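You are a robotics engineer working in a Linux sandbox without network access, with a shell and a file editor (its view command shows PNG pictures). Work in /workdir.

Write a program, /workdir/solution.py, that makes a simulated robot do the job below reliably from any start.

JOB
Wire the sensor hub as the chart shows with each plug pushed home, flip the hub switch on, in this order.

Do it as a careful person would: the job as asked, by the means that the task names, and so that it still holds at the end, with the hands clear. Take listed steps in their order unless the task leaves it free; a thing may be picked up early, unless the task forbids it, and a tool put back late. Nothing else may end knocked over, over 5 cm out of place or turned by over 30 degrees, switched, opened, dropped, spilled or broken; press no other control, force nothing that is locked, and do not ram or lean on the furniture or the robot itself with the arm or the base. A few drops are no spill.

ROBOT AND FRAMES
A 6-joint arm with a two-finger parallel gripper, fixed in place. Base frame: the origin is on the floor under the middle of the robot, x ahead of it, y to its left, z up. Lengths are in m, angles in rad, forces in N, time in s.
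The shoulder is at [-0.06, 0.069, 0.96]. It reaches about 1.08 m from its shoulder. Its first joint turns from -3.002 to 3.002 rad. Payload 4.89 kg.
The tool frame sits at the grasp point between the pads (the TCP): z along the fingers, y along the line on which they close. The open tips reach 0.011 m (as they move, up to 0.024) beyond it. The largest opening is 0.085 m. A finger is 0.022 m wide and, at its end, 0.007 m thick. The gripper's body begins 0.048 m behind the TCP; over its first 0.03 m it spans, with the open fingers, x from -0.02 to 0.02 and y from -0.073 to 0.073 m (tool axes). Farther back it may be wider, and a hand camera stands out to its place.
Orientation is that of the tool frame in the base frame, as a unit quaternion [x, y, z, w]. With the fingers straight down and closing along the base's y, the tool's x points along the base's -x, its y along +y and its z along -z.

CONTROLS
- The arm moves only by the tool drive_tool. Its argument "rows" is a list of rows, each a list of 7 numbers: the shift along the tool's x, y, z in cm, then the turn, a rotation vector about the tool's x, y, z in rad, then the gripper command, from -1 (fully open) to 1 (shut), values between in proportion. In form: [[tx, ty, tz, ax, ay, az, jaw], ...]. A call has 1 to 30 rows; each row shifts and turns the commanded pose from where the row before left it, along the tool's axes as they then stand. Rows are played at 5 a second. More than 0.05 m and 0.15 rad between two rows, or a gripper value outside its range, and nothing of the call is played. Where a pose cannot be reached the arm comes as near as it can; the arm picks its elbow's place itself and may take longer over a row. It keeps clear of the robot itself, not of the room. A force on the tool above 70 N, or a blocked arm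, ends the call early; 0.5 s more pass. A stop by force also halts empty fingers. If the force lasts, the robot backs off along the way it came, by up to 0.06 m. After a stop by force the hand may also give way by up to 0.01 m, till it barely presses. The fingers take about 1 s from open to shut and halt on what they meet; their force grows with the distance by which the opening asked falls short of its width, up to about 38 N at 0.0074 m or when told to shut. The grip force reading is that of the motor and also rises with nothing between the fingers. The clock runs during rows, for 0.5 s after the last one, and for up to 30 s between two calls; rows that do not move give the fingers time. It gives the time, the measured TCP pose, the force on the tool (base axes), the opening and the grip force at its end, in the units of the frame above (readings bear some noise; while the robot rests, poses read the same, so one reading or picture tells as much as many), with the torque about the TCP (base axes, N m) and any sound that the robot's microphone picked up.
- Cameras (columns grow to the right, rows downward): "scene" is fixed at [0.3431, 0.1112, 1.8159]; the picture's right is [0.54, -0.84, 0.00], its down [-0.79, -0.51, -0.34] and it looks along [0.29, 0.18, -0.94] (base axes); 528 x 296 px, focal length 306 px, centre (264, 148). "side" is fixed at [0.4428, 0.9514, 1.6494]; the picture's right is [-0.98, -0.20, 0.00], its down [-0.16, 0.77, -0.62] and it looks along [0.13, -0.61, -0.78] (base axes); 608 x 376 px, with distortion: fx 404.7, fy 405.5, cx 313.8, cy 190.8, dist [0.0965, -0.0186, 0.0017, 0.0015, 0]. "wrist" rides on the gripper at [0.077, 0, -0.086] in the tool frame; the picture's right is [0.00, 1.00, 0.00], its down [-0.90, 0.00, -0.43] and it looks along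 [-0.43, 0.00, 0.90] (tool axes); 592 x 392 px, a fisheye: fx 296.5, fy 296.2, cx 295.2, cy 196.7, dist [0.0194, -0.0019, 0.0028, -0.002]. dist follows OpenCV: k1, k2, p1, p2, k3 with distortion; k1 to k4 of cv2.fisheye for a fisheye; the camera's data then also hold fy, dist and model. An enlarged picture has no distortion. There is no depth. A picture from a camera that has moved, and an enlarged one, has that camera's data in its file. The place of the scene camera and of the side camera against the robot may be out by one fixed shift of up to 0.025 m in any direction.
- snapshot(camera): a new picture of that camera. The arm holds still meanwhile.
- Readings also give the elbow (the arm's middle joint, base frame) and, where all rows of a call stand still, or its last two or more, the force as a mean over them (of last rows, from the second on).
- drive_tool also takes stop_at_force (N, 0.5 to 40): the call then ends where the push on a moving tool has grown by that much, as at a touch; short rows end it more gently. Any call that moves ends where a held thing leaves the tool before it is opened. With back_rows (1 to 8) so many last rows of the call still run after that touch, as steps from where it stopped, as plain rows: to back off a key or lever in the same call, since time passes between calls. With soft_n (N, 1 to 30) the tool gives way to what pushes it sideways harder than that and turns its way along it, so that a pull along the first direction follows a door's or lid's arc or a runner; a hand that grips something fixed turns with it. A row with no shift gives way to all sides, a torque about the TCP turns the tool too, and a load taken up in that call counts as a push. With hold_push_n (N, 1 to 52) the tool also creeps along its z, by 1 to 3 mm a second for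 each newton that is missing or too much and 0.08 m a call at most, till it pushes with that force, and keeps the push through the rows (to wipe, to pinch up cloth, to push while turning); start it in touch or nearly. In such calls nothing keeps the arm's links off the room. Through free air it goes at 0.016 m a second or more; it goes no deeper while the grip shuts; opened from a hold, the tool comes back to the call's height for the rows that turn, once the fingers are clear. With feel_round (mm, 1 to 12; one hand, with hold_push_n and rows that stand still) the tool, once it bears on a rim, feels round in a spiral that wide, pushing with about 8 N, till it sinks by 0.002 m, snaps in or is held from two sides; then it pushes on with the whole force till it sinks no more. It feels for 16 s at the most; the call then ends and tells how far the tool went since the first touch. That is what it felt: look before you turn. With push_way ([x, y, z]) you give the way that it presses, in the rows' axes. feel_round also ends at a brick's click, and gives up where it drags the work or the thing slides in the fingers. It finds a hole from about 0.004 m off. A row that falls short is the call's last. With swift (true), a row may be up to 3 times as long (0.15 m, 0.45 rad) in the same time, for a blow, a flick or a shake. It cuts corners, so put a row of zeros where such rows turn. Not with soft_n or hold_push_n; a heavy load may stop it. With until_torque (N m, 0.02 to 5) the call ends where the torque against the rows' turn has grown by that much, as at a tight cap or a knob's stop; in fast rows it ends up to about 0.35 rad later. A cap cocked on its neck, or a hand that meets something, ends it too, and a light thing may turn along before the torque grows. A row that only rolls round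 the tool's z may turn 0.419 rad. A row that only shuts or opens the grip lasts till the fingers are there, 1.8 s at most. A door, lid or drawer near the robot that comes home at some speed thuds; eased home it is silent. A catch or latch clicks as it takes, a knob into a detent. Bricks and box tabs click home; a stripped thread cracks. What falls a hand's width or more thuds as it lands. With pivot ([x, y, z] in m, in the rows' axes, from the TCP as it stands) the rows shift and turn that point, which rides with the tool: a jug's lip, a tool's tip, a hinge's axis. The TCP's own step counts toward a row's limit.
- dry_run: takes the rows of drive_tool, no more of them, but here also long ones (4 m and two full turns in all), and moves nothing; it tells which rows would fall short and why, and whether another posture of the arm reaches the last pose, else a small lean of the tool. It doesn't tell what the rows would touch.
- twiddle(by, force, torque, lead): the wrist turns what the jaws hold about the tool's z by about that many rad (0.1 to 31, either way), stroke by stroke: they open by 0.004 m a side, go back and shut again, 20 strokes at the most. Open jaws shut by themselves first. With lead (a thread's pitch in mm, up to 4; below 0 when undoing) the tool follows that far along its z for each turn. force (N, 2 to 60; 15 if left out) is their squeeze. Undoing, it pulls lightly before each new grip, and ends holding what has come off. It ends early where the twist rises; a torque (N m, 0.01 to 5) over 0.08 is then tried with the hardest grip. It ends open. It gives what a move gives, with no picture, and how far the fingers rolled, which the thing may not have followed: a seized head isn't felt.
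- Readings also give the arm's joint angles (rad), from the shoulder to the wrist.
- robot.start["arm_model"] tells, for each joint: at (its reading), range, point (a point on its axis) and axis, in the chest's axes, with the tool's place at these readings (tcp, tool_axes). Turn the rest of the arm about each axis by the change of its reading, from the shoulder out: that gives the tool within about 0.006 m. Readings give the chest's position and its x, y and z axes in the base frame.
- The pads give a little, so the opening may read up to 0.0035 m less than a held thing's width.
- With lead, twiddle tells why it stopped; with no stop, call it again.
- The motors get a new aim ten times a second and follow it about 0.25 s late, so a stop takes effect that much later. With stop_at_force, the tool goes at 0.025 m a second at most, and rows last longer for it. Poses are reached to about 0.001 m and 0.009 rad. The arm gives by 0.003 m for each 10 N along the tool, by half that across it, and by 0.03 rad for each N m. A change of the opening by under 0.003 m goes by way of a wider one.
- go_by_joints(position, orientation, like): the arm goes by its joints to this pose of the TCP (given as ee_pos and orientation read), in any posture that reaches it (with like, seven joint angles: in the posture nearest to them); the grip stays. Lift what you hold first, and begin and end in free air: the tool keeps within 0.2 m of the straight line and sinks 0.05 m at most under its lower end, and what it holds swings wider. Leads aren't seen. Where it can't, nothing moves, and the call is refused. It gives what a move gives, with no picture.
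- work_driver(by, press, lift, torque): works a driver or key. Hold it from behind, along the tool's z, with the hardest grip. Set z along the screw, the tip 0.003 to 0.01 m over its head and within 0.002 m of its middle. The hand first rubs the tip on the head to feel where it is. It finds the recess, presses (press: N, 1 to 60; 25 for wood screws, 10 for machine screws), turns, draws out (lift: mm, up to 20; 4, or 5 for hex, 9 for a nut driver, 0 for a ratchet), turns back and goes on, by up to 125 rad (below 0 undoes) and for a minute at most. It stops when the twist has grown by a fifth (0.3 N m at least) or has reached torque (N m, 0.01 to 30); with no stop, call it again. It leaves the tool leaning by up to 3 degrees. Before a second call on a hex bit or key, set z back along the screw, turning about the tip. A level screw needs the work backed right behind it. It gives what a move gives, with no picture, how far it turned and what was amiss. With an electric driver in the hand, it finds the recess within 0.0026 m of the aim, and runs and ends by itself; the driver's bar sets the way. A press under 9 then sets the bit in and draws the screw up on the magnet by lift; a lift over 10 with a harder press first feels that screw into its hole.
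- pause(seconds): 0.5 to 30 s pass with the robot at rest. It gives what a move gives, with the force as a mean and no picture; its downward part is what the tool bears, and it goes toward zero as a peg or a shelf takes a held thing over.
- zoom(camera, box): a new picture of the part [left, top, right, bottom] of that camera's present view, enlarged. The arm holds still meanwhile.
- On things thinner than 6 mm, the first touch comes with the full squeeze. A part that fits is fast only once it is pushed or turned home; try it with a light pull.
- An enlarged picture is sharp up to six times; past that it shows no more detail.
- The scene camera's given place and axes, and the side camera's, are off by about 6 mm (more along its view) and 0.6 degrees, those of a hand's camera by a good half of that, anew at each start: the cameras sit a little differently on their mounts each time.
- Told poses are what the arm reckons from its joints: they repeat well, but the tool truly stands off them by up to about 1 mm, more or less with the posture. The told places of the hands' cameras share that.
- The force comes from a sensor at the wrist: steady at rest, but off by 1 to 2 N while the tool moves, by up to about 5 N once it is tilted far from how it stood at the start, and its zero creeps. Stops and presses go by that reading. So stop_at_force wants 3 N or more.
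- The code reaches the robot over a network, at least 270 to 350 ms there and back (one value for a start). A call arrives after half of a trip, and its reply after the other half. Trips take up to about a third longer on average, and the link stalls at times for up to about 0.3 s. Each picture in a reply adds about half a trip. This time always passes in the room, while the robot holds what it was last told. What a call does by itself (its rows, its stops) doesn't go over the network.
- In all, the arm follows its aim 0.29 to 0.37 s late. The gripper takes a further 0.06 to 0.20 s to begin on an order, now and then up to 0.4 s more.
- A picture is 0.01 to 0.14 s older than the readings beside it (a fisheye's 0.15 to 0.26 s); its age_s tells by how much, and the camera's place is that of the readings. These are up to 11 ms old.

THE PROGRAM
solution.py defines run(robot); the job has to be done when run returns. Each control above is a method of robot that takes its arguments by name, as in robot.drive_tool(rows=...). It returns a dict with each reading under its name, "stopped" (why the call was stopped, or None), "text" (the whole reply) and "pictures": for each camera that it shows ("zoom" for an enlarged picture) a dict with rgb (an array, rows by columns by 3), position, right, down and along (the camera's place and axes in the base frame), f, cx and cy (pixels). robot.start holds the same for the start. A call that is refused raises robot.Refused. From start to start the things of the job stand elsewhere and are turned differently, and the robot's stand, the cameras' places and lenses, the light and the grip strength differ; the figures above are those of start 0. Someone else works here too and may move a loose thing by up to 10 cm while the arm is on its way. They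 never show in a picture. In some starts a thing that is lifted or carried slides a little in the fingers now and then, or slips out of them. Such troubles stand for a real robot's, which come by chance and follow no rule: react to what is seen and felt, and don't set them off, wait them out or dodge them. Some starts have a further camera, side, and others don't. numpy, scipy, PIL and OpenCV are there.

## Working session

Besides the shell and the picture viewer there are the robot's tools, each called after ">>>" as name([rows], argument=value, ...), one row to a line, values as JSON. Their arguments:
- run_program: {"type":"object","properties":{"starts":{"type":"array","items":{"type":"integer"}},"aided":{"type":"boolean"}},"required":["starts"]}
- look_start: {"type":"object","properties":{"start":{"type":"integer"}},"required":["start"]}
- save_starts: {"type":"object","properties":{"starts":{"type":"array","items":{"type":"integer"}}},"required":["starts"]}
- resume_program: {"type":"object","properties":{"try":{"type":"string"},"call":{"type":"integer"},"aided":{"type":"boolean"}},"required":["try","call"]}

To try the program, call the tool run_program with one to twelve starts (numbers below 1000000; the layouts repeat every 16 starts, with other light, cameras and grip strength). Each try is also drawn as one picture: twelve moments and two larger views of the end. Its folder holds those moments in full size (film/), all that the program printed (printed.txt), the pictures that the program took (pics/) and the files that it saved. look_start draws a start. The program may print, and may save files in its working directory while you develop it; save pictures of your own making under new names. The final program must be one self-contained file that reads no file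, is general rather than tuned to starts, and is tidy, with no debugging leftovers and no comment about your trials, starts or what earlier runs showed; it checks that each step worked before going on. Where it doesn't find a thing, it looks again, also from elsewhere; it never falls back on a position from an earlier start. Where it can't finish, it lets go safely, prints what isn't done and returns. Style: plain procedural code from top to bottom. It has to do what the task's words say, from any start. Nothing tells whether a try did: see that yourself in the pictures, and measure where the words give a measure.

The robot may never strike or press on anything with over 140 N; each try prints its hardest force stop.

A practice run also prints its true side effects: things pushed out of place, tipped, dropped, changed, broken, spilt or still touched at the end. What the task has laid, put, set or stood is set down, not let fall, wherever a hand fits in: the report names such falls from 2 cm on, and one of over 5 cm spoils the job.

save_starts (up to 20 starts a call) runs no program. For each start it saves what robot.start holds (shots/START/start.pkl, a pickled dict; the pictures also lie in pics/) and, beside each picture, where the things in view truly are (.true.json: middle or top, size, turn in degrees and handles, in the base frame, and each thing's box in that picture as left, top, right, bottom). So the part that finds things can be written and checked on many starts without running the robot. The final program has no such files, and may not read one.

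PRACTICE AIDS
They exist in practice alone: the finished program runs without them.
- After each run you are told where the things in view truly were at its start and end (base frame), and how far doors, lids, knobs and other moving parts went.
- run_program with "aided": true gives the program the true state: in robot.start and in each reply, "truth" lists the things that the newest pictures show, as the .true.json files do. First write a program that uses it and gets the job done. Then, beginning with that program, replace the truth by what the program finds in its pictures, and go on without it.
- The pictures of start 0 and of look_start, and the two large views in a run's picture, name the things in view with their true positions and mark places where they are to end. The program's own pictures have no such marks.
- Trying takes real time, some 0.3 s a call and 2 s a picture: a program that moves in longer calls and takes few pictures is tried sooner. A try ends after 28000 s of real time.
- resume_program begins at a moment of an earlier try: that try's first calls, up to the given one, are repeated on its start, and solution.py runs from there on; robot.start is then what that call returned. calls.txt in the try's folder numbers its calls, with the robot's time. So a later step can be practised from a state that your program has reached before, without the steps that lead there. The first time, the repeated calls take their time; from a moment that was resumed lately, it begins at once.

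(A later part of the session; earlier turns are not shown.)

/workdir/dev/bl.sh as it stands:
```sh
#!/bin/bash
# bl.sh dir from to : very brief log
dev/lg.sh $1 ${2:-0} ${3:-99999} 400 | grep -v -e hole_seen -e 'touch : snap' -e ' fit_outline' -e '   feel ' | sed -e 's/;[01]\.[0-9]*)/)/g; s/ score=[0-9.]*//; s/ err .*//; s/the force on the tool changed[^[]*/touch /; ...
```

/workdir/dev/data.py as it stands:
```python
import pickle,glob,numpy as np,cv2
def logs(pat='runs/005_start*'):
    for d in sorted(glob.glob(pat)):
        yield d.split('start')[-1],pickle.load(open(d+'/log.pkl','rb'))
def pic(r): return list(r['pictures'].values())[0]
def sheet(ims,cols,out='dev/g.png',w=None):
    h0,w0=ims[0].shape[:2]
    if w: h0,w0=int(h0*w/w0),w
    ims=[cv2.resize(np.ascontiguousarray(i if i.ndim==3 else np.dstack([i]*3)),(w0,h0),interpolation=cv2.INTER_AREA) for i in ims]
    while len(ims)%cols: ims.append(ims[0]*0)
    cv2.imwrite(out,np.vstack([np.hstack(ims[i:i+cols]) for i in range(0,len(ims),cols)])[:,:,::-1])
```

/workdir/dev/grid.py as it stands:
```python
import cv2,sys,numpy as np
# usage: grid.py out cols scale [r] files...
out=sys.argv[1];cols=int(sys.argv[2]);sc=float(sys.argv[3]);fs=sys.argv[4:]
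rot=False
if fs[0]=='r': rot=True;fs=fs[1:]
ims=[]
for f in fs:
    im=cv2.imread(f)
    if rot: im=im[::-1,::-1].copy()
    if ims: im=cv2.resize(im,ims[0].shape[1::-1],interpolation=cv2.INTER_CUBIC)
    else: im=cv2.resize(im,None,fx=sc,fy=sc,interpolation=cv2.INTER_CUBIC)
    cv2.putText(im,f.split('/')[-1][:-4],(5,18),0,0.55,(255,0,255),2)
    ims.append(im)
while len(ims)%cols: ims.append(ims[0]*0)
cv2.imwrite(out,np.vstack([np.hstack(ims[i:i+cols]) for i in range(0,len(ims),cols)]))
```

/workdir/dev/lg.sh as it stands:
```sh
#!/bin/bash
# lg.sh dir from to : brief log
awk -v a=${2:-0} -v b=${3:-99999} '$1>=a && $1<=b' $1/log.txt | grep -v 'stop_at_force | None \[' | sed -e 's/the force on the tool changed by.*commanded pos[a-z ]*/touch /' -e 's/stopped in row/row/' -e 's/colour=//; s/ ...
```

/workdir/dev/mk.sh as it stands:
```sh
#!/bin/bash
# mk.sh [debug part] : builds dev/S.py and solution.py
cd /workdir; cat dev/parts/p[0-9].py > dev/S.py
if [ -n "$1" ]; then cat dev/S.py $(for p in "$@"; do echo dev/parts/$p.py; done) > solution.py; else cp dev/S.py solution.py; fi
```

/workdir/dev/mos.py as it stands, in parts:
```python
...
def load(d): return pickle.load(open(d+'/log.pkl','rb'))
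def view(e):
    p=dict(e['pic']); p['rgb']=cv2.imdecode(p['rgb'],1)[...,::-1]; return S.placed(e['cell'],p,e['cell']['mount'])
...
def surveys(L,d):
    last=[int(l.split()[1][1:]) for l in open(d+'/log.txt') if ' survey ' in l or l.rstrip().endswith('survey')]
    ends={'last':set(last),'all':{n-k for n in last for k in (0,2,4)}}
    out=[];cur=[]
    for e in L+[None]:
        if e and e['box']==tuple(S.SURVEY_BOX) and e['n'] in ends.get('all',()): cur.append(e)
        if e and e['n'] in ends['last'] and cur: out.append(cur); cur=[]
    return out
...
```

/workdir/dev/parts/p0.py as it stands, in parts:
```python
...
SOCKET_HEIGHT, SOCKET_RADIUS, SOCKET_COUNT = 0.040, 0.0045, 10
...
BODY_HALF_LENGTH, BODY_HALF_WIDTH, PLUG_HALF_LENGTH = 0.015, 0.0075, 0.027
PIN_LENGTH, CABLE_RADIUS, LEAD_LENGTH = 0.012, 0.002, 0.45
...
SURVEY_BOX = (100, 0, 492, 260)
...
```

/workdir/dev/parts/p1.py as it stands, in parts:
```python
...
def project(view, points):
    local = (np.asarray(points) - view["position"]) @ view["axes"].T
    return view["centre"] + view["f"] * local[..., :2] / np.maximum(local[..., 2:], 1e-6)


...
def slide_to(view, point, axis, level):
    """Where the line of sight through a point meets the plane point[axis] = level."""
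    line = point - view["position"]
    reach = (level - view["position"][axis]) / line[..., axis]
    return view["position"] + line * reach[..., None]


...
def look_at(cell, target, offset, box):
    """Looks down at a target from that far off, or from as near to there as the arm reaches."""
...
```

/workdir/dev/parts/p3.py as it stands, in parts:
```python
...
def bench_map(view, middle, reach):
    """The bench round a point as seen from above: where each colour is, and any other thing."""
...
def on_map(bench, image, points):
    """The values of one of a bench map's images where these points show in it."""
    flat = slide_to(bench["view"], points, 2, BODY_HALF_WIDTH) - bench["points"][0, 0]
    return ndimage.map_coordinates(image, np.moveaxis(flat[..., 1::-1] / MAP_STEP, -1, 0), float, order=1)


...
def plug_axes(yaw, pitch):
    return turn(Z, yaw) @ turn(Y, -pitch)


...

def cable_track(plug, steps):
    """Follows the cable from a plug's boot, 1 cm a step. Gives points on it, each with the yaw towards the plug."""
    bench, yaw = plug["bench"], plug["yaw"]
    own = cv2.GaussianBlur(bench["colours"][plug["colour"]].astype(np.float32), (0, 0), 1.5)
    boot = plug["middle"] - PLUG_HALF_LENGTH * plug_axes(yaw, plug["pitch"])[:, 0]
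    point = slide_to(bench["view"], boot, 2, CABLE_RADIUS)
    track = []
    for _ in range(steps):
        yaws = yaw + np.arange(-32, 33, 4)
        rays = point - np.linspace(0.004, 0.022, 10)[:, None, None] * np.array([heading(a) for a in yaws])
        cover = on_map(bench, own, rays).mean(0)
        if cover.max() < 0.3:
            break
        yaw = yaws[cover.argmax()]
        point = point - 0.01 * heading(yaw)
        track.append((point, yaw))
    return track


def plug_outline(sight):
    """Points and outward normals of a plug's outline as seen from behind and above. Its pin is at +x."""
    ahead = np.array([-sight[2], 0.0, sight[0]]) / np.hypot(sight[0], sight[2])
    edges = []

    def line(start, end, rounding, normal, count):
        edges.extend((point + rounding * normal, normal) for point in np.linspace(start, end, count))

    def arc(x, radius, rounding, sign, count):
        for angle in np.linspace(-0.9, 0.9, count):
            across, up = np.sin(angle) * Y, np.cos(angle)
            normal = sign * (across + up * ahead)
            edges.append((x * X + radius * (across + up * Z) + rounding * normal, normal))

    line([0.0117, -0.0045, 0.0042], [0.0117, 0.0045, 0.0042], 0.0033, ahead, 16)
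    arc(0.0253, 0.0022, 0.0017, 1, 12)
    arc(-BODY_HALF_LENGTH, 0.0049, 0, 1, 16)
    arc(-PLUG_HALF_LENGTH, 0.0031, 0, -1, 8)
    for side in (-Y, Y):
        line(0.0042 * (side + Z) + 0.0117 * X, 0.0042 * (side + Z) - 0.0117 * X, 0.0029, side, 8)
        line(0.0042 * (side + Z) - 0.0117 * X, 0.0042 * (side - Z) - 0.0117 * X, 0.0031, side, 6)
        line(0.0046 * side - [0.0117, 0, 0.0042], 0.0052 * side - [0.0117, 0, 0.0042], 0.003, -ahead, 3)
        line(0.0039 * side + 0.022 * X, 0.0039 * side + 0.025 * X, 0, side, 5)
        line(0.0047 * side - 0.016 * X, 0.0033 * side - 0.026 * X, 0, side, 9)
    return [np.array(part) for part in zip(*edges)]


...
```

View /workdir/dev/g.png

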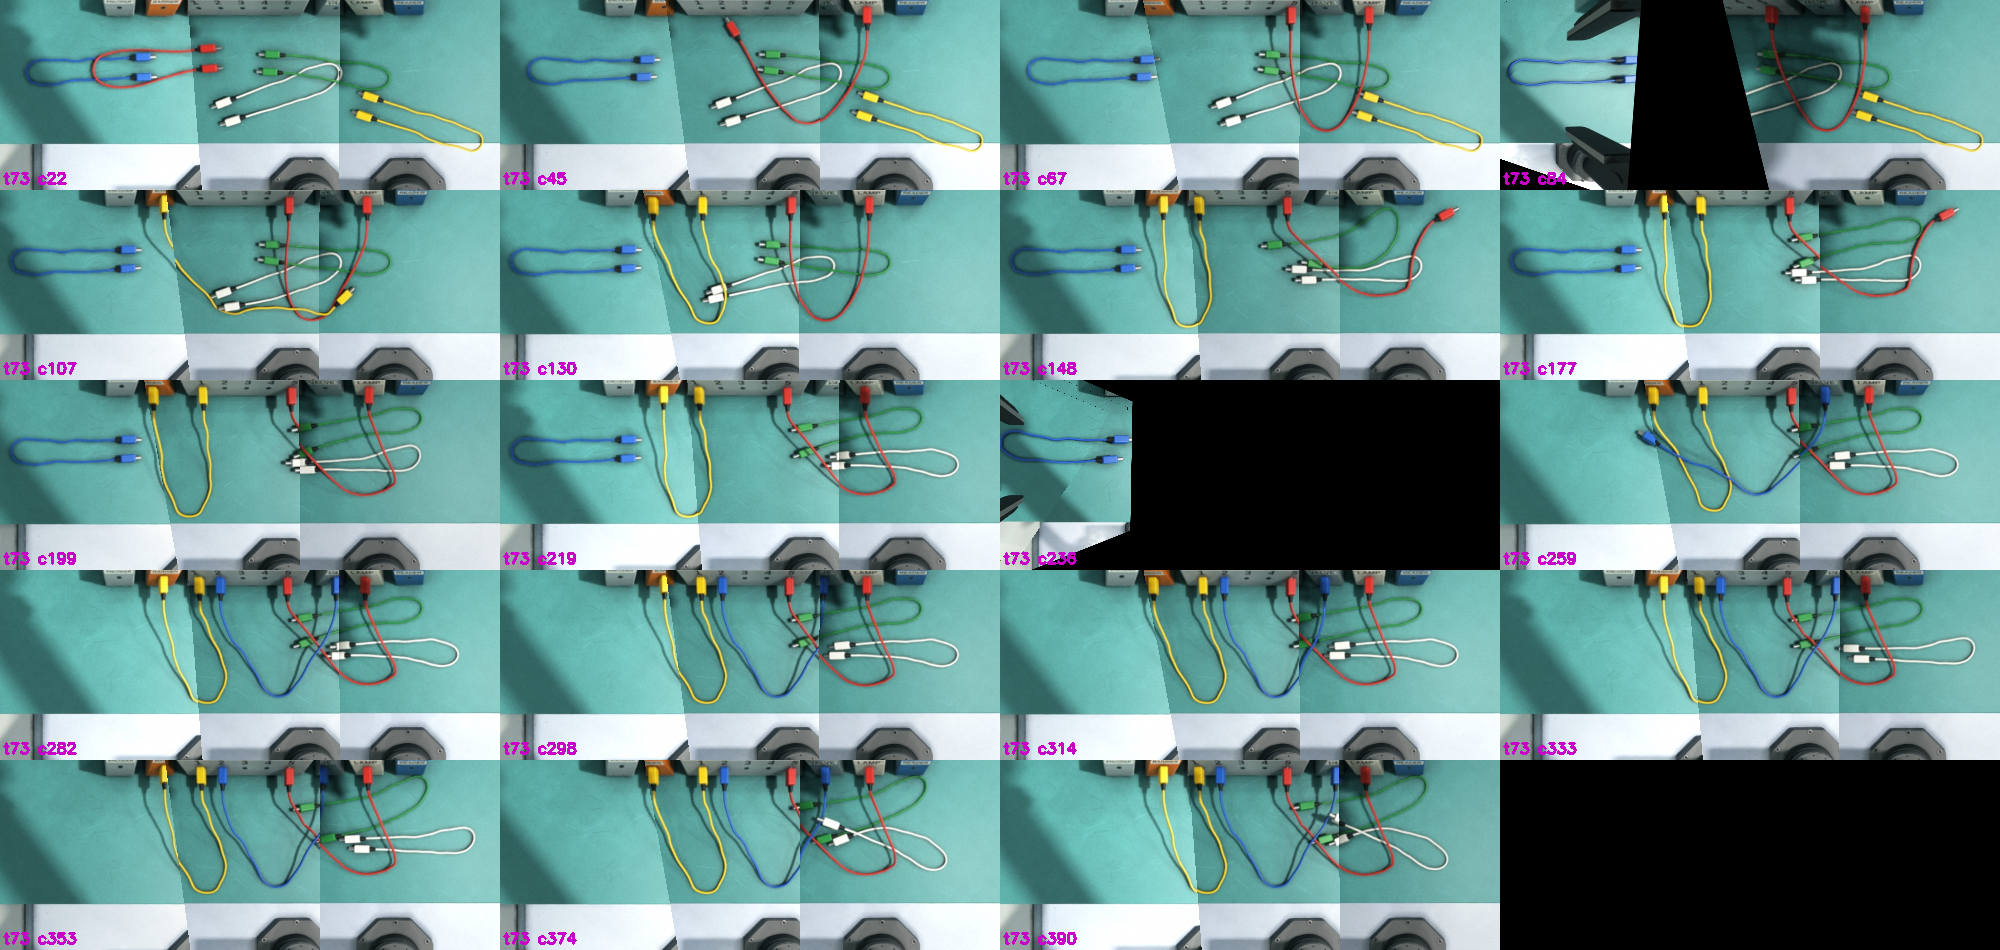

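```bash
cd /workdir; sed -n '76,86p' runs/011_start73/calls.txt; for s in 76 77 78; do echo == $s; dev/bl.sh runs/011_start$s 0 3000 0 | grep -v -e close_look.\{ -e 'take True.* R ' -e 'row [0-9]*: touch' | awk '/next_plug/{np=$4" "$5" "$6" ->"$7; if(np==last){printf "."; next}; last=np; printf "\n%s %s %s: ",$1,$2,np; next} {$1="";$2=""; printf "%s;", substr($0,3,60)}' | cut -c1-200; done; python3 dev/mos.py 011_start76:0:200 011_start78:0:170
```

```text
76 170.8 s drive_tool
77 172.1 s drive_tool
78 173.4 s drive_tool
79 175.2 s drive_tool
80 175.5 s zoom
81 177.1 s drive_tool
82 177.4 s zoom
83 183.1 s drive_tool
84 183.4 s zoom
85 186.0 s drive_tool
86 186.3 s zoom
== 76
find_row;measure_sockets [-267 -187 -107 -17 22 62 102 142 232 312];read_chart;take True {yaw=84 point=[-94 254 2] cost=4 - way=0} tilt 0 w;draw_back red 0.080;take True {yaw=-68 point=[-161 -2 2] cos
129 c57 green [-68 -37] ->0.313: plug_in green True;
195 c80 green [-29 18] ->0.023: plug_in green True;take True {yaw=88 point=[-116 -332 2] cost=4 - way=0} tilt 0;draw_back yellow -0.090;take True {yaw=-80 point=[-129 -184 2] cost=5 - way=0} tilt ;dra
331 c136 red [-90 138] ->-0.187: plug_in red True;
395 c159 yellow [-187 -228] ->0.233: take True {yaw=-95 point=[-188 -248 9] cost=6 - l15 way=-1} ;lay_out [-134 -203 80];
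442 c180 red [-33 25] ->-0.017: close_look None;
458 c188 yellow [-129 -199] ->0.233: take True {yaw=69 point=[-152 -263 2] cost=6 - way=0} tilt 0;lay_out [-165 -331 67];
498 c207 blue [-205 298] ->-0.107: plug_in blue True;
569 c230 blue [-225 187] ->0.103: plug_in blue True;
623 c253 white [-180 -239] ->0.063: take False {yaw=74 point=[-180 -243 10] cost=0.046 R l15 way;
654 c269 yellow [-134 -271] ->0.233: take True {yaw=59 point=[-166 -331 2] cost=7 - way=0} tilt 0;lay_out [-150 -418 66];
698 c289 red [-23 25] ->-0.017: close_look None;
712 c297 white [-189 -276] ->0.063: plug_in white True;
777 c320 white [-65 -268] ->-0.267: plug_in white True;
823 c342 red [-25 23] ->-0.017: close_look None;
837 c350 yellow [-109 -362] ->0.233: close_look None;
850 c358 yellow [-108 -363] ->0.233: take False {yaw=46 point=[-145 -405 2] cost=5 - way=0} tilt ;
882 c374 red [-25 23] ->-0.017: close_look None;
897 c382 yellow [-108 -363] ->0.233: take True {yaw=46 point=[-152 -413 2] cost=5 - way=0} tilt 0;lay_out [-198 -430 67];
935 c401 yellow [-153 -380] ->0.233: plug_in yellow True;
1010 c424 red [-25 23] ->-0.017: close_look None;
1024 c432 yellow [-160 -153] ->0.143: take True {yaw=-79 point=[-156 -169 7] cost=4 - l15 way=1} t;lay_out [-111 -92 68];
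1066 c452 yellow [-122 -83] ->0.143: plug_in yellow True;
1119 c474 red [-25 24] ->-0.017: close_look None;
1152 c494 red [-23 25] ->-0.017: close_look None;
1185 c514 red [-24 25] ->-0.017: close_look None;
1218 c534 red [-23 25] ->-0.017: close_look None;
1251 c554 red [-25 25] ->-0.017: close_look None;
== 77
find_row;measure_sockets [-259 -179 -99 -9 30 70 110 150 240 320];read_chart;take True {yaw=80 point=[-97 457 2] cost=4 - way=0} tilt 0 w;draw_back blue 0.080;take True {yaw=60 point=[-244 18 2] cost=
131 c56 green [-79 32] ->0.320: None heard: snap [-21 321 61] F -14 -3 2 w 15.1;plug_in green True;
193 c79 green [-29 71] ->0.031: plug_in green True;take True {yaw=-68 point=[-68 -338 2] cost=4 - way=0} tilt 0;draw_back yellow -0.050;take True {yaw=84 point=[-200 -150 2] cost=4 - way=0} tilt 0;dra
337 c138 red [-88 121] ->-0.179: plug_in red True;
400 c161 red [-20 18] ->-0.009: close_look None;
416 c169 red [-20 23] ->-0.009: close_look None;
433 c177 red [-22 19] ->-0.009: close_look None;
449 c185 red [-20 18] ->-0.009: close_look None;
466 c193 red [-22 22] ->-0.009: close_look None;
482 c201 red [-21 19] ->-0.009: close_look None;
498 c209 red [-20 18] ->-0.009: close_look None;
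515 c217 red [-22 22] ->-0.009: close_look None;
532 c225 red [-21 19] ->-0.009: close_look None;
548 c233 red [-21 18] ->-0.009: close_look None;
564 c241 red [-20 24] ->-0.009: close_look None;
581 c249 yellow [-181 -192] ->0.241: take True {yaw=86 point=[-184 -250 2] cost=4 - way=0} tilt 0;lay_out [-140 -328 67];
625 c268 blue [-161 338] ->-0.099: take True {yaw=-78 point=[-173 396 2] cost=4 - way=0} tilt 0;lay_out [-198 440 67];
664 c287 yellow [-140 -269] ->0.241: take True {yaw=84 point=[-142 -326 2] cost=4 - way=0} tilt 0;lay_out [-167 -370 67];
705 c306 red [-21 19] ->-0.009: close_look None;
721 c314 blue [-187 381] ->-0.099: plug_in blue True;
790 c337 blue [-106 270] ->0.111: take True {yaw=63 point=[-143 204 2] cost=6 - way=0} tilt 0 ;lay_out [-146 175 66];
832 c357 blue [-120 248] ->0.111: plug_in blue True;
883 c379 red [-30 81] ->-0.009: plug_in red True;
932 c401 white [-248 -202] ->0.071: plug_in white True;
1000 c424 white [-252 -118] ->-0.259: plug_in white True;
1057 c447 yellow [-164 -313] ->0.241: plug_in yellow True;
1131 c470 yellow [-24 -80] ->0.151: .....
1241 c530 yellow [-25 -80] ->0.151: 
1259 c540 yellow [-24 -80] ->0.151: ...
== 78
find_row;measure_sockets [-267 -187 -108 -18 21 61 101 141 231 311];read_chart;take True {yaw=88 point=[-222 -24 2] cost=4 - way=0} tilt 0 ;draw_back white -0.140;
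84 c40 green [-72 1] ->0.312: plug_in green True;
146 c63 green [-23 88] ->0.022: plug_in green True;take True {yaw=-88 point=[-203 -164 2] cost=4 - way=0} tilt ;draw_back white -0.250;
240 c103 red [-77 162] ->-0.188: plug_in red True;
302 c126 red [-22 21] ->-0.018: close_look None;
317 c134 red [-21 17] ->-0.018: close_look None;
333 c142 yellow [-189 -249] ->0.232: take True {yaw=-156 point=[-180 -245 8] cost=4 - l15 way=-1};lay_out [-135 -168 73];
379 c162 red [-20 20] ->-0.018: close_look None;draw_back yellow -0.100;draw_back yellow -0.100;
425 c186 red [-22 21] ->-0.018: close_look None;
441 c194 white [-181 -188] ->0.062: plug_in white True;
505 c218 white [-114 -223] ->-0.268: plug_in white True;
553 c242 red [-22 21] ->-0.018: close_look None;
568 c250 blue [-197 294] ->-0.108: plug_in blue True;
634 c273 blue [-101 267] ->0.102: take True {yaw=63 point=[-129 219 2] cost=5 - way=0} tilt 0 ;lay_out [-134 192 66];
673 c293 blue [-112 248] ->0.102: plug_in blue True;
731 c316 yellow [-144 -176] ->0.232: plug_in yellow True;
796 c340 yellow [-136 -171] ->0.142: plug_in yellow True;
853 c364 red [-30 66] ->-0.018: close_look None;
877 c378 red [-29 65] ->-0.018: close_look None;
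891 c386 red [-31 64] ->-0.018: close_look None;
914 c400 red [-29 65] ->-0.018: close_look None;
928 c408 red [-30 66] ->-0.018: close_look None;
952 c422 red [-29 65] ->-0.018: close_look None;
966 c430 red [-30 66] ->-0.018: close_look None;
989 c444 red [-29 65] ->-0.018: close_look None;
1003 c452 red [-30 66] ->-0.018: close_look None;
1027 c466 red [-29 64] ->-0.018: close_look None;
1041 c474 red [-30 64] ->-0.018: close_look None;
1064 c488 red [-29 65] ->-0.018: close_look None;
1078 c496 red [-31 65] ->-0.018: close_look None;
```

View /workdir/dev/g.png

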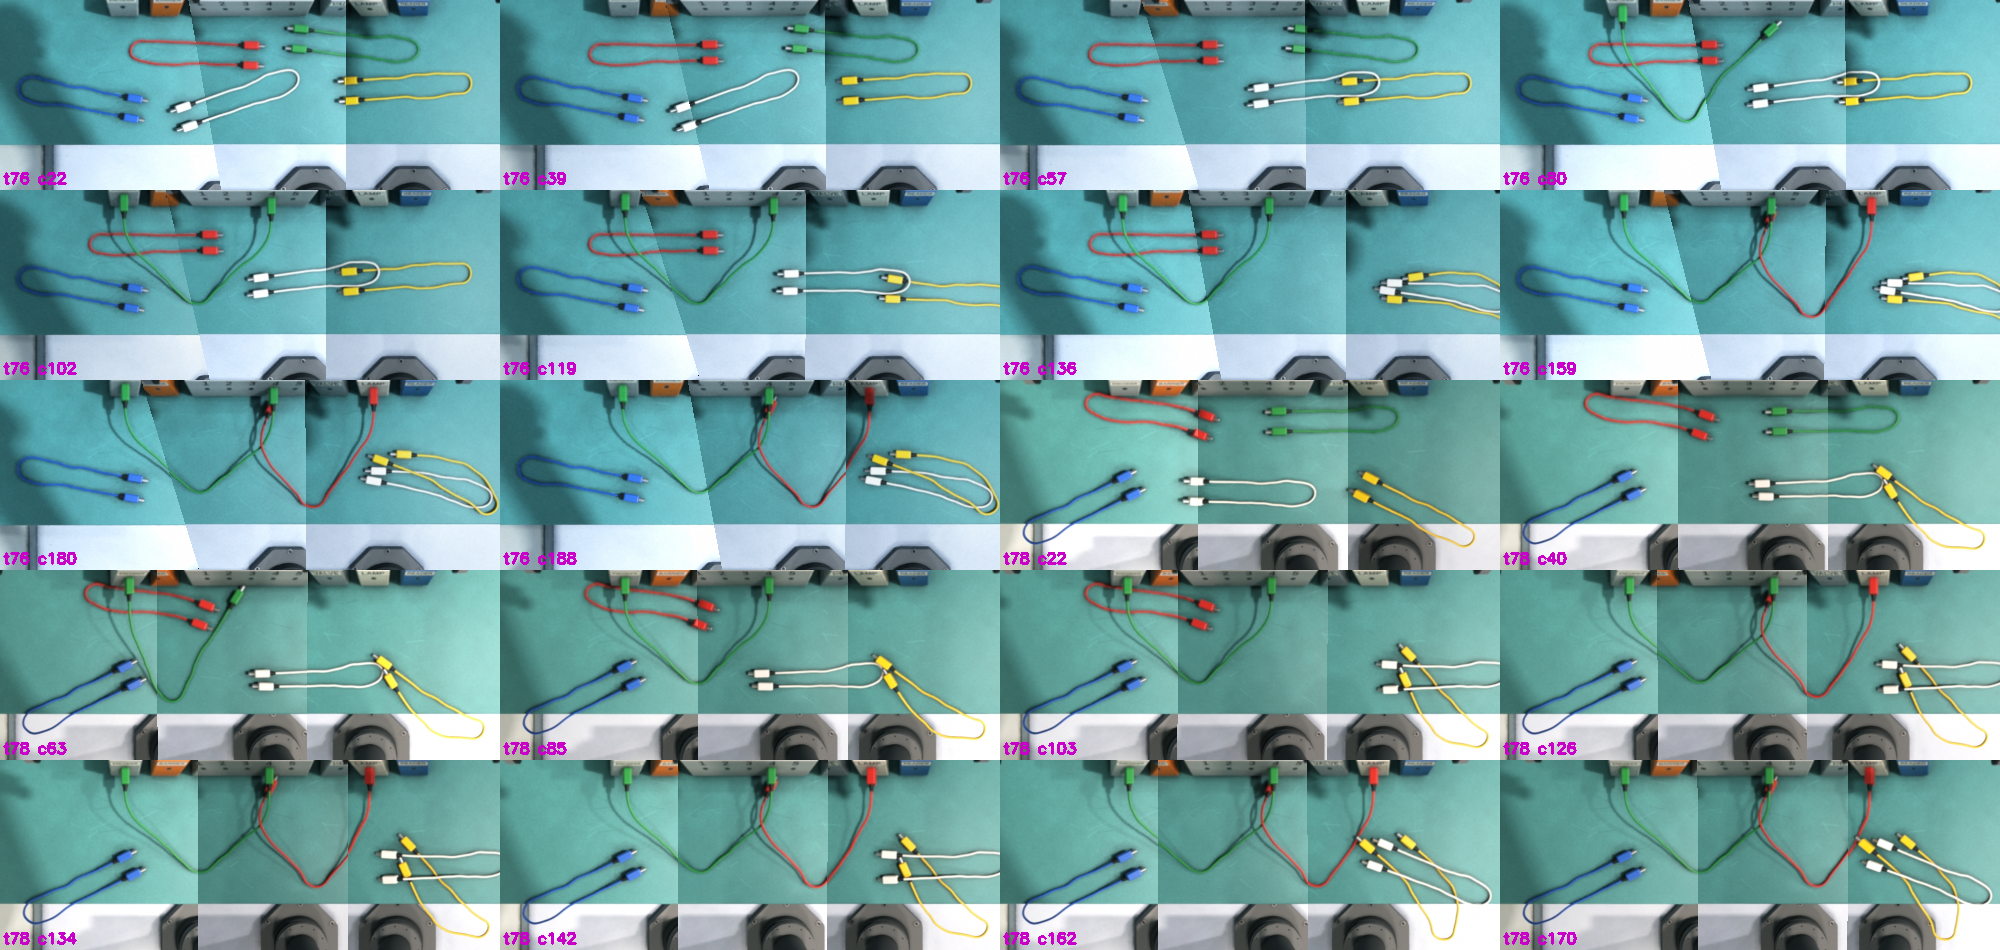

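```bash
cd /workdir; cat runs/008_start0/printed.txt; grep -n -B7 -A3 -i 'above 70\|force on the tool \(rose\|exceed\|was\)\|blocked\|too ' runs/011_start71/log.txt | cut -c1-230 | head -40; grep -h -o '| [a-zA-Z][^[]*' runs/011_*/log.txt | sed 's/[0-9]\+/N/g' | cut -c1-100 | sort | uniq -c | sort -rn; ls runs/008_start0/pics | head -30
```

```text
True 75.0
0.08 [-0.168 -0.124  0.079] [('l', [-0.221, -0.251, 0.017]), ('p', [-0.208, -0.115, 0.007]), ('p', [-0.169, -0.126, 0.061])] [-1.1 -0.4 -0.8]
0.14 [-0.168 -0.124  0.14 ] [('l', [-0.201, -0.248, 0.041]), ('p', [-0.208, -0.115, 0.007]), ('p', [-0.169, -0.126, 0.122])] [-0.4  0.3 -0.5]
0.2 [-0.168 -0.124  0.2  ] [('l', [-0.199, -0.245, 0.08]), ('p', [-0.207, -0.113, 0.008]), ('p', [-0.169, -0.126, 0.182])] [-0.9 -0.9 -0.6]
0.28 [-0.169 -0.124  0.279] [('l', [-0.202, -0.235, 0.136]), ('p', [-0.206, -0.11, 0.012]), ('p', [-0.169, -0.126, 0.262])] [-0.3 -0.2 -0.7]
0.36 [-0.167 -0.125  0.36 ] [('l', [-0.189, -0.218, 0.18]), ('p', [-0.216, -0.106, 0.013]), ('p', [-0.168, -0.126, 0.342])] [-0.9  0.8 -1.7]
0.46 [-0.168 -0.124  0.46 ] [('l', [-0.184, -0.204, 0.256]), ('p', [-0.215, -0.159, 0.026]), ('p', [-0.169, -0.126, 0.443])] [ 0.1  0.  -0.6]
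over [-0.13  -0.35   0.461] [('l', [-0.145, -0.433, 0.257]), ('p', [-0.178, -0.397, 0.026]), ('p', [-0.131, -0.352, 0.443])] [-0.7 -1.1 -1.6]
lay [-0.13  -0.33   0.361] [('l', [-0.118, -0.461, 0.197]), ('p', [-0.169, -0.411, 0.015]), ('p', [-0.131, -0.331, 0.342])] [ 0.  -0.5  1. ]
lay [-0.13  -0.249  0.261] [('l', [-0.223, -0.312, 0.056]), ('p', [-0.277, -0.319, -0.181]), ('p', [-0.131, -0.251, 0.243])] [-1.1 -0.2 -1.1]
lay [-0.131 -0.12   0.15 ] [('l', [-0.228, -0.245, -0.017]), ('p', [-0.264, -0.263, -0.245]), ('p', [-0.131, -0.122, 0.133])] [-1.  -0.9 -0.6]
lay [-0.13 -0.    0.06] [('l', [-0.234, -0.152, -0.052]), ('p', [-0.269, -0.18, -0.259]), ('p', [-0.131, -0.002, 0.042])] [-0.6 -0.8 -0.3]
    553 | None 
     99 | stopped in row N: the force on the tool changed by as much as was asked; the commanded pos 
     91 | stopped in row N: the force on the tool changed by as much as was asked; the commanded pos heard: 
     20 | stopped in row N: the force on the tool changed by as much as was asked; the commanded po 
     20 | stopped in row N: it sank and bears again, or is held from two sides; the commanded pose i heard: 
      6 | stopped in row N: it sank and bears again, or is held from two sides; the commanded pose i 
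      4 | None heard: snap 
      3 | stopped in row N: the torque grew by the amount asked; the commanded pose is now the meas heard: c
      3 | None heard: pop 
      2 | None heard: thud 
      1 | stopped in row N: the held thing left the tool; the commanded pose is now the measured one 
      1 | stopped in row N: the held thing left the tool; the commanded pose is now the measured on heard: t
      1 | stopped in row N: the force on the tool passed its limit at N N (the readings are from a heard: po
      1 | stopped in row N: the force on the tool changed by as much as was asked; the commanded po heard: p
      1 | None heard: click 
000_scene.json
000_scene.png
000_side.json
000_side.png
000_wrist.json
000_wrist.png
002_zoom.json
002_zoom.png
011_zoom.json
011_zoom.png
015_zoom.json
015_zoom.png
019_zoom.json
019_zoom.png
022_zoom.json
022_zoom.png
026_zoom.json
026_zoom.png
030_zoom.json
030_zoom.png
034_zoom.json
034_zoom.png
038_zoom.json
038_zoom.png
042_zoom.json
042_zoom.png
046_zoom.json
046_zoom.png
050_zoom.json
050_zoom.png
```

```bash
cd /workdir; grep -n -B9 -A2 'passed its limit' runs/011_start71/log.txt | cut -c1-200; python3 dev/grid.py dev/g.png 5 0.45 runs/008_start0/pics/0{19,22,26,30,34,38,42,46,50,54}_zoom.png 2>&1 | tail -2;  ls runs/008_start0/pics | tail -6
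```

```text
110- 643.7 c247 line_up False
111- 651.3 c249       stop_at_force | stopped in row 13: the force on the tool changed by as much as was asked; the commanded po [-94.6 -100.9 29.9] F 0 -0 1 w 14.8
112- 657.0 c253 plug_in blue False
113- 668.0 c259 survey b(-217,195,116;0.93) b(-78,-99,-60;0.71) w(-220,-201,92;0.85) w(-240,-199,88;0.85)
114- 679.0 c263       stop_at_force | None [-139.7 97.9 25.2] F 2 -1 4 w 24.4
115- 682.2 c265 take True {yaw=-36.0 point=[-140.1 98.4 2.0] cost=7.7 ready=False way=0} tilt 0 w 3.2
116- 688.1 c266       stop_at_force | stopped in row 10: the force on the tool changed by as much as was asked; the commanded po [-148.1 11.7 44.5] F 4 8 1 w 3.2
117- 691.7 c268       stop_at_force | None [-148.6 12.4 28.7] F 4 9 1 w 3.2
118- 697.1 c271 draw_back blue -0.180
119: 699.3 c272        | stopped in row 7: the force on the tool passed its limit at 108 N (the readings are from a heard: pop, pop [-128.0 -42.3 166.4] F 1 1 -1 w 85.2
120- 708.5 c278 survey b(-208,51,156;0.88) w(-240,-203,88;0.90) w(-220,-205,92;0.88)
121- 708.5 c278 next_plug white [-240.0 -202.9] 0.069 0
cv2.error: OpenCV(4.12.0) /io/opencv/modules/imgproc/src/resize.cpp:4208: error: (-215:Assertion failed) !ssize.empty() in function 'resize'

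046_zoom.json
046_zoom.png
050_zoom.json
050_zoom.png
058_zoom.json
058_zoom.png
```

View /workdir/dev/g.png

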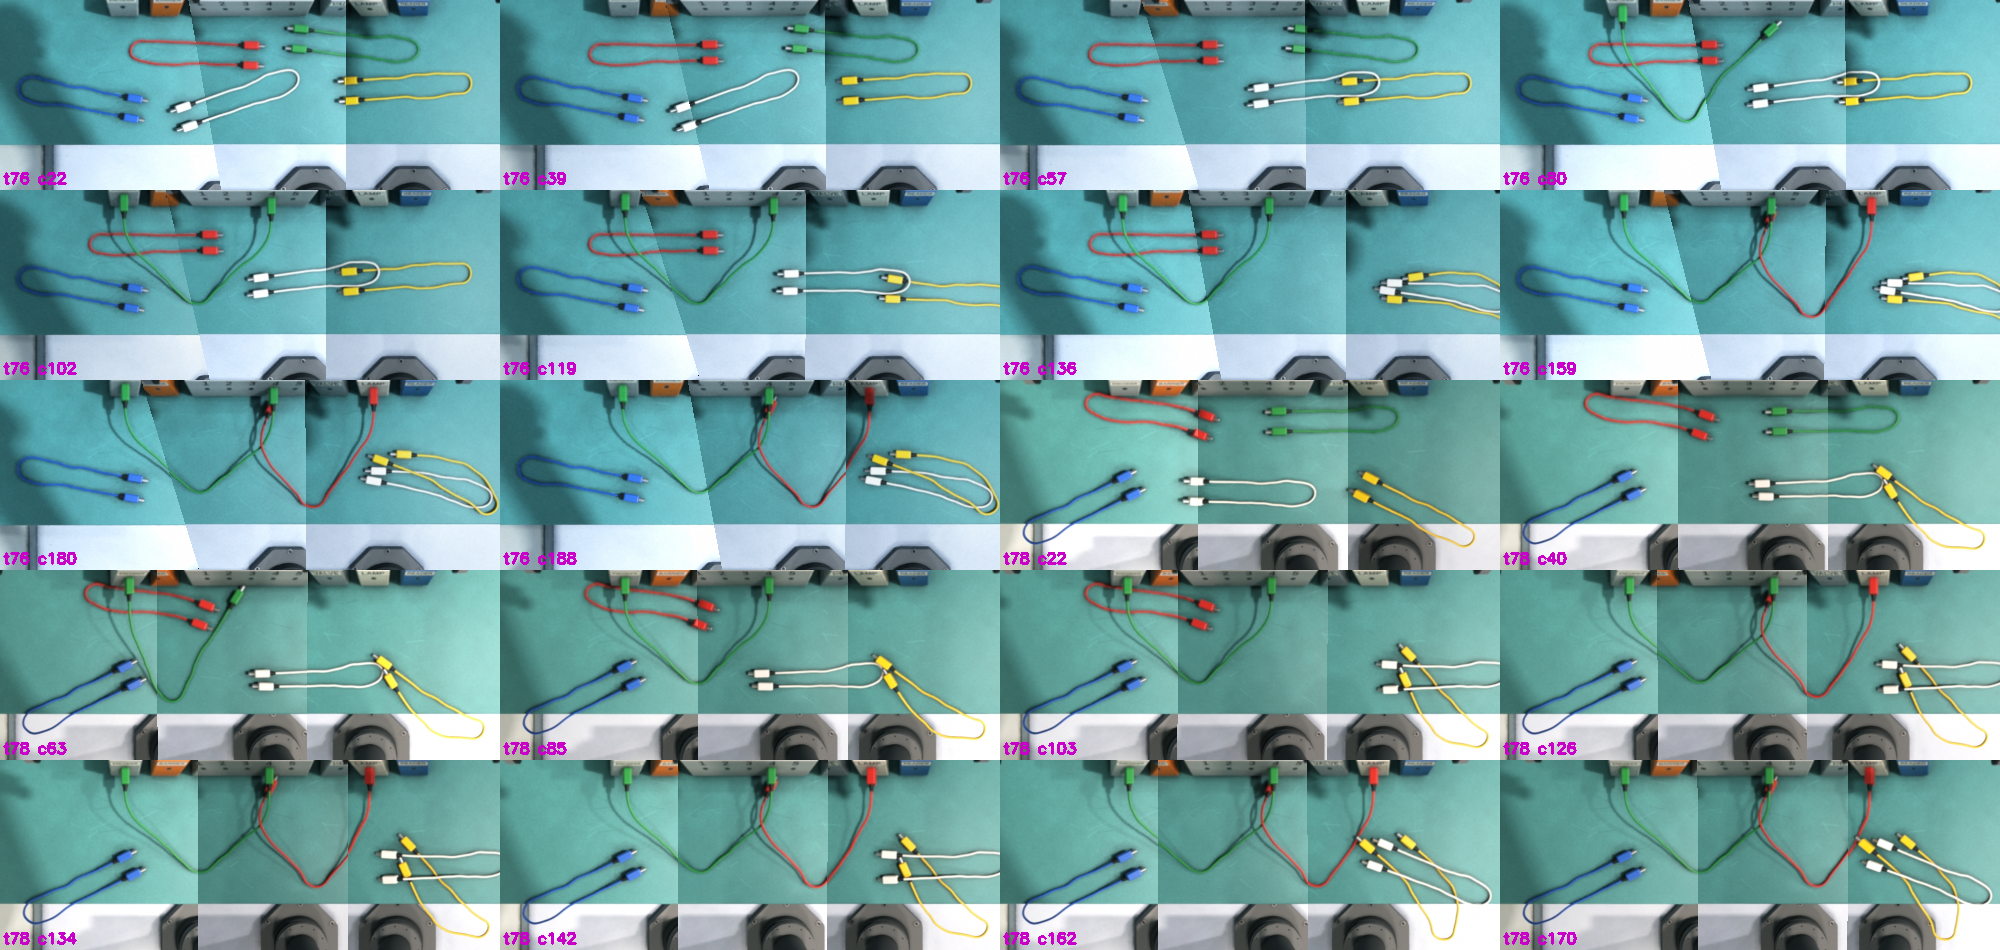

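```bash
cd /workdir
cat > dev/tw.py <<'E'
import sys,re,numpy as np
rows=[]
for d in sys.argv[1:]:
    last=None; pend=None; nxt=None
    for l in open(d+'/log.txt'):
        if ' survey' in l:
            P=[(c,int(x),int(y),int(a)) for c,x,y,a in re.findall(r'(\w)\((-?\d+),(-?\d+),(-?\d+);',l)]
            if pend:
                tw=[p[1:] for p in P if p[0]==pend[0]]
                rows.append((pend[0],d[-6:].replace('start','')[-2:],pend[1],pend[2],pend[3],tw[0] if tw else None)); pend=None
            last=P
        m=re.search(r'next_plug (\w)\w+ \[(\S+) (\S+)\] (\S+) (\S+)',l)
        if m: nxt=(m[1],float(m[2]),float(m[3]),float(m[4]),m[5])
        if 'plug_in' in l and 'True' in l and nxt[4]=='0':
            own=sorted([p[1:] for p in last if p[0]==nxt[0]],key=lambda p:np.hypot(p[0]-nxt[1],p[1]-nxt[2]))
            pend=(nxt[0],own[0],own[1] if len(own)>1 else None,round(nxt[3]*1000))
for r in sorted(rows,key=lambda r:(r[0],r[2][0])):
    print(r[0],r[1],*[str(v).replace(' ','') for v in r[2:4]],r[4],'->',str(r[5]).replace(' ',''))
E
python3 dev/tw.py runs/009_* runs/011_* | pr -2 -t -w 130
```

```text
b 81 (-213,295,-80) (-173,303,-80) -105 -> (-233,198,112)	 r 76 (-90,139,-88) (-58,140,-88) -187 -> None
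b 50 (-212,306,-88) (-172,309,-88) -105 -> (-233,192,116)	 r 77 (-88,122,-96) (-50,117,-96) -179 -> (-21,18,160)
b 76 (-205,299,-100) (-166,292,-100) -107 -> (-226,188,120)	 r 75 (-87,150,-88) (-49,147,-88) -188 -> (-32,75,36)
b 53 (-202,271,-84) (-162,274,-84) -105 -> (-234,187,112)	 r 74 (-83,112,-68) (-45,136,-64) -190 -> (-19,55,-52)
b 78 (-198,294,-64) (-162,312,-64) -108 -> (-101,267,56)	 r 80 (-81,187,-92) (-42,184,-92) -187 -> (-33,89,32)
b 72 (-193,329,-100) (-154,321,-100) -105 -> (-224,184,80)	 r 78 (-78,163,-112) (-41,148,-112) -188 -> (-22,22,168)
b 51 (-188,270,-60) (-158,252,-76) -108 -> (-165,233,64)	 r 51 (-68,-179,-40) (-24,108,40) -188 -> (-26,110,36)
b 75 (-188,327,-84) (-153,332,-84) -108 -> (-41,113,36)		 r 52 (-58,193,-116) (-23,175,-116) -183 -> (-34,128,24)
b 77 (-188,382,-76) (-142,361,-80) -99 -> (-107,270,60)		 w 52 (-248,-177,88) (-189,-153,96) 67 -> (-203,-168,-48)
b 52 (-181,335,-84) (-150,339,-84) -103 -> (-33,104,32)		 w 77 (-248,-202,92) (-218,-207,92) 71 -> (-253,-118,-140)
b 80 (-175,291,-112) (-138,275,-112) -107 -> (-205,207,76)	 w 70 (-244,-177,164) (-190,-68,152) 57 -> (-181,-49,-164)
b 70 (-169,274,-68) (-132,290,-68) -113 -> (-101,252,52)	 w 75 (-213,145,112) (-242,-146,-136) -268 -> (-135,-81,-128)
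b 79 (-142,273,-44) (-124,301,-60) -104 -> (-99,284,68)		 w 80 (-209,-216,92) (-179,-218,92) 63 -> None
b 73 (-129,342,-88) None -98 -> (-86,261,60)			 w 72 (-194,-294,72) (-174,-279,88) 64 -> (-141,-161,40)
b 74 (-88,36,-12) None -110 -> None				 w 74 (-189,-15,104) None -270 -> None
g 71 (-152,136,-64) (-90,359,-68) 29 -> (-60,315,8)		 w 76 (-189,-276,72) (-128,-354,72) 63 -> (-66,-268,-60)
g 71 (-115,3,100) (-75,9,100) 319 -> (-42,42,-40)		 w 78 (-181,-188,72) (-138,-209,68) 62 -> (-114,-223,-36)
g 72 (-98,-76,76) (-60,-88,76) 314 -> (-24,28,-48)		 w 71 (-178,-246,104) (-132,-237,56) 69 -> (-45,-89,-32)
g 70 (-97,25,76) (-60,16,72) 307 -> (-27,111,-12)		 w 79 (-175,-225,92) (-133,-217,88) 66 -> (-44,-24,-8)
g 53 (-91,-24,76) (-53,-36,72) 315 -> (-25,43,-28)		 w 53 (-174,-227,88) (-137,-227,88) 65 -> (-26,-127,20)
g 74 (-89,-9,124) (-57,14,124) 310 -> (-45,72,-20)		 w 50 (-172,-237,96) (-140,-233,100) 65 -> (-70,-66,-24)
g 81 (-89,-68,84) (-49,-64,84) 315 -> (-26,32,-44)		 w 81 (-172,-193,88) (-148,-164,100) 65 -> (-254,74,156)
g 51 (-88,-92,96) (-48,-87,96) 312 -> (-44,52,-40)		 w 73 (-129,-122,112) (-88,-102,68) 72 -> (-76,-69,-52)
g 79 (-88,-33,56) (-54,-55,56) 317 -> (-33,29,-64)		 w 51 (-113,238,104) (-188,-34,144) -267 -> (-210,-55,156)
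g 50 (-87,-35,112) (-49,-20,108) 314 -> (-25,114,-24)		 y 53 (-238,-154,44) (-181,-341,-36) 235 -> (-185,-186,-84)
g 73 (-87,89,88) (-17,93,72) 322 -> (-24,127,28)		 y 80 (-236,-260,88) (-174,-273,76) 233 -> (-164,-156,-80)
g 77 (-79,33,72) (-40,22,72) 320 -> (-29,71,-16)		 y 50 (-235,-178,84) (-187,-199,84) 235 -> (-168,4,88)
g 80 (-78,-113,64) (-41,-129,64) 313 -> (-56,-17,-60)		 y 81 (-230,-245,96) (-193,-205,100) 235 -> (-178,-179,-168)
g 78 (-72,2,92) (-32,3,92) 312 -> (-23,88,-32)			 y 75 (-217,-248,104) (-162,-244,96) 232 -> (-132,33,108)
g 75 (-71,55,104) (-32,65,104) 312 -> (-21,143,44)		 y 52 (-207,-235,56) (-179,-207,80) 237 -> (-165,-203,-76)
g 52 (-69,47,80) (-29,39,76) 317 -> (-27,88,-36)		 y 73 (-201,-167,72) (-163,-180,72) 242 -> (-183,-128,-44)
g 76 (-68,-37,84) (-28,-41,84) 313 -> (-29,19,-48)		 y 71 (-185,-213,104) (-146,-204,104) 239 -> (-207,-77,144)
r 50 (-147,-265,-84) (-4,-57,152) -15 -> (-26,-52,-20)		 y 79 (-181,-269,88) (-146,-248,96) 236 -> (-181,-140,-68)
r 70 (-112,157,-96) (-76,150,-100) -193 -> (-19,-12,-44)	 y 70 (-180,-258,88) (-163,-227,92) 227 -> None
r 79 (-109,158,-76) (-71,168,-76) -184 -> (-22,7,-32)		 y 74 (-167,-303,92) (-138,-299,92) 230 -> (-118,70,116)
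r 73 (-107,139,-84) (-67,142,-84) -178 -> (-28,95,32)		 y 77 (-164,-313,84) (-124,-284,92) 241 -> (-25,-81,24)
r 72 (-103,177,-80) (-63,183,-80) -185 -> (-35,89,28)		 y 72 (-163,-324,80) (-125,-302,88) 234 -> (-25,-87,24)
r 53 (-99,119,-116) (-70,99,-120) -186 -> (-14,-19,-60)		 y 76 (-153,-380,44) (-108,-389,48) 233 -> (-160,-154,-80)
r 81 (-93,156,-100) (-53,148,-100) -185 -> (-20,9,152)		 y 78 (-144,-176,48) (-128,-257,48) 232 -> (-136,-171,-80)
r 71 (-91,104,-68) (-49,123,-60) -181 -> (-37,93,44)		 y 51 (-137,164,-88) (-168,81,-64) 232 -> (-172,75,-72)
```

```bash
cd /workdir; python3 - <<'E'
p='dev/parts/p3.py'; s=open(p).read()
a=s.index("def cable_track"); b=s.index("def plug_outline")
s=s[:a]+'''def cable_track(bench, colour, boot, yaw, steps):
    """Follows a cable from a plug's boot, 1 cm a step, to its end or to the bench's edge.

    Gives points on it, each with the yaw back towards that plug.
    """
    own = cv2.GaussianBlur(bench["colours"][colour].astype(np.float32), (0, 0), 1.5)
    evidence = np.maximum(own, 0.45 * bench["things"]) - 0.45
    turns = np.arange(-30, 31, 6)
    paths, yaws, scores = slide_to(bench["view"], boot, 2, CABLE_RADIUS)[None, None], np.array([[yaw]]), np.zeros(1)
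    best = (0.0, [])
    for _ in range(steps):
        ways = np.radians(yaws[:, -1:] + turns)
        ways = 0.01 * np.stack([np.cos(ways), np.sin(ways), 0 * ways], -1)
        ends = paths[:, -1:] - ways
        gains = np.mean([on_map(bench, evidence, ends + part * ways) for part in (0, 0.33, 0.67)], 0)
        again = (np.linalg.norm(ends[:, :, None] - paths[:, None], axis=-1) < 0.0065).any(-1)
        totals = scores[:, None] + gains - again - 0.1 * (turns / 30) ** 2
        totals[on_map(bench, bench["top"], ends) < 0.5] = -np.inf
        order = np.argsort(-totals.ravel())[:np.isfinite(totals).sum()]
        if len(order) == 0:
            break
        _, firsts = np.unique(np.round(ends.reshape(-1, 3)[order] / 0.002), axis=0, return_index=True)
        old, new = np.divmod(order[np.sort(firsts)[:120]], len(turns))
        paths = np.concatenate([paths[old], ends[old, new, None]], 1)
        yaws, scores = np.column_stack([yaws[old], yaws[old, -1] + turns[new]]), totals[old, new]
        if scores[0] > best[0]:
            best = (scores[0], list(zip(paths[0, 1:], yaws[0, 1:])))
    return best[1]


def loose_track(plug, steps):
    boot = plug["middle"] - PLUG_HALF_LENGTH * plug_axes(plug["yaw"], plug["pitch"])[:, 0]
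    return cable_track(plug["bench"], plug["colour"], boot, plug["yaw"], steps)


def seated_track(cell, colour, socket):
    """Looks at the cable that leaves a socket, then again from over its middle. Gives a bench map and the track."""
    boot = np.array([-BODY_HALF_LENGTH - PLUG_HALF_LENGTH, socket, SOCKET_HEIGHT])
    bench, track = None, []
    for _ in range(2):
        y = (socket + track[-1][0][1]) / 2 if track else socket
        bench = bench_map(look_at(cell, [-0.16, y, 0.0], 0.42 * Z, SURVEY_BOX), [-0.16, y], 0.28)
        track = cable_track(bench, colour, boot, 0, round(LEAD_LENGTH / 0.01)) if bench else []
    return bench, track


'''+s[b:]
open(p,'w').write(s)
E
dev/mk.sh; cat > dev/t18.py <<'E'
import sys,time; sys.path.insert(0,'dev')
from mos import *
ims=[]
for a in sys.argv[1:]:
    d,n,col=a.split(':'); L=load('runs/'+d); su=[s for s in surveys(L,'runs/'+d) if s[-1]['n']>=int(n)][0]
    c=su[0]['cell']; y=[k for k,v in c['plugged'].items() if v==col][0]
    e=min(su,key=lambda e:abs(view(e)['position'][1]-y-(0.1 if y<0 else -0.1))); v=view(e)
    b=S.bench_map(v,[-.16,v['position'][1]],.28); t0=time.time()
    tr=S.cable_track(b,col,np.array([-.042,y,.04]),0,45)
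    print(a,len(tr),tr[-1][0].round(3),round(time.time()-t0,2),v['rgb'].shape)
    im=v['rgb'].copy()
    for p,_ in tr: cv2.circle(im,tuple(S.project(v,p).astype(int)),2,(255,0,255),-1)
    ims.append(cv2.resize(im,(660,438),interpolation=cv2.INTER_AREA))
sheet(ims,3)
E
python3 dev/t18.py 011_start80:248:white 011_start70:480:yellow 011_start74:560:white 011_start76:159:red 011_start76:520:red 011_start77:500:yellow 011_start78:450:red 011_start73:640:green 011_start74:560:blue
```

```text
011_start80:248:white 23 [-0.257  0.034  0.002] 0.09 (592, 592, 3)
011_start70:480:yellow 26 [-0.265  0.168  0.002] 0.09 (592, 592, 3)
011_start74:560:white 26 [-0.25  -0.188  0.002] 0.09 (592, 592, 3)
011_start76:159:red 45 [-0.07   0.038  0.002] 0.08 (592, 592, 3)
011_start76:520:red 45 [-0.071  0.036  0.002] 0.08 (592, 592, 3)
011_start77:500:yellow 45 [-0.077 -0.109  0.002] 0.08 (592, 592, 3)
011_start78:450:red 45 [-0.071  0.065  0.002] 0.09 (592, 592, 3)
011_start73:640:green 45 [-0.064  0.107  0.002] 0.09 (592, 592, 3)
011_start74:560:blue 34 [-0.252  0.084  0.002] 0.1 (592, 592, 3)
```

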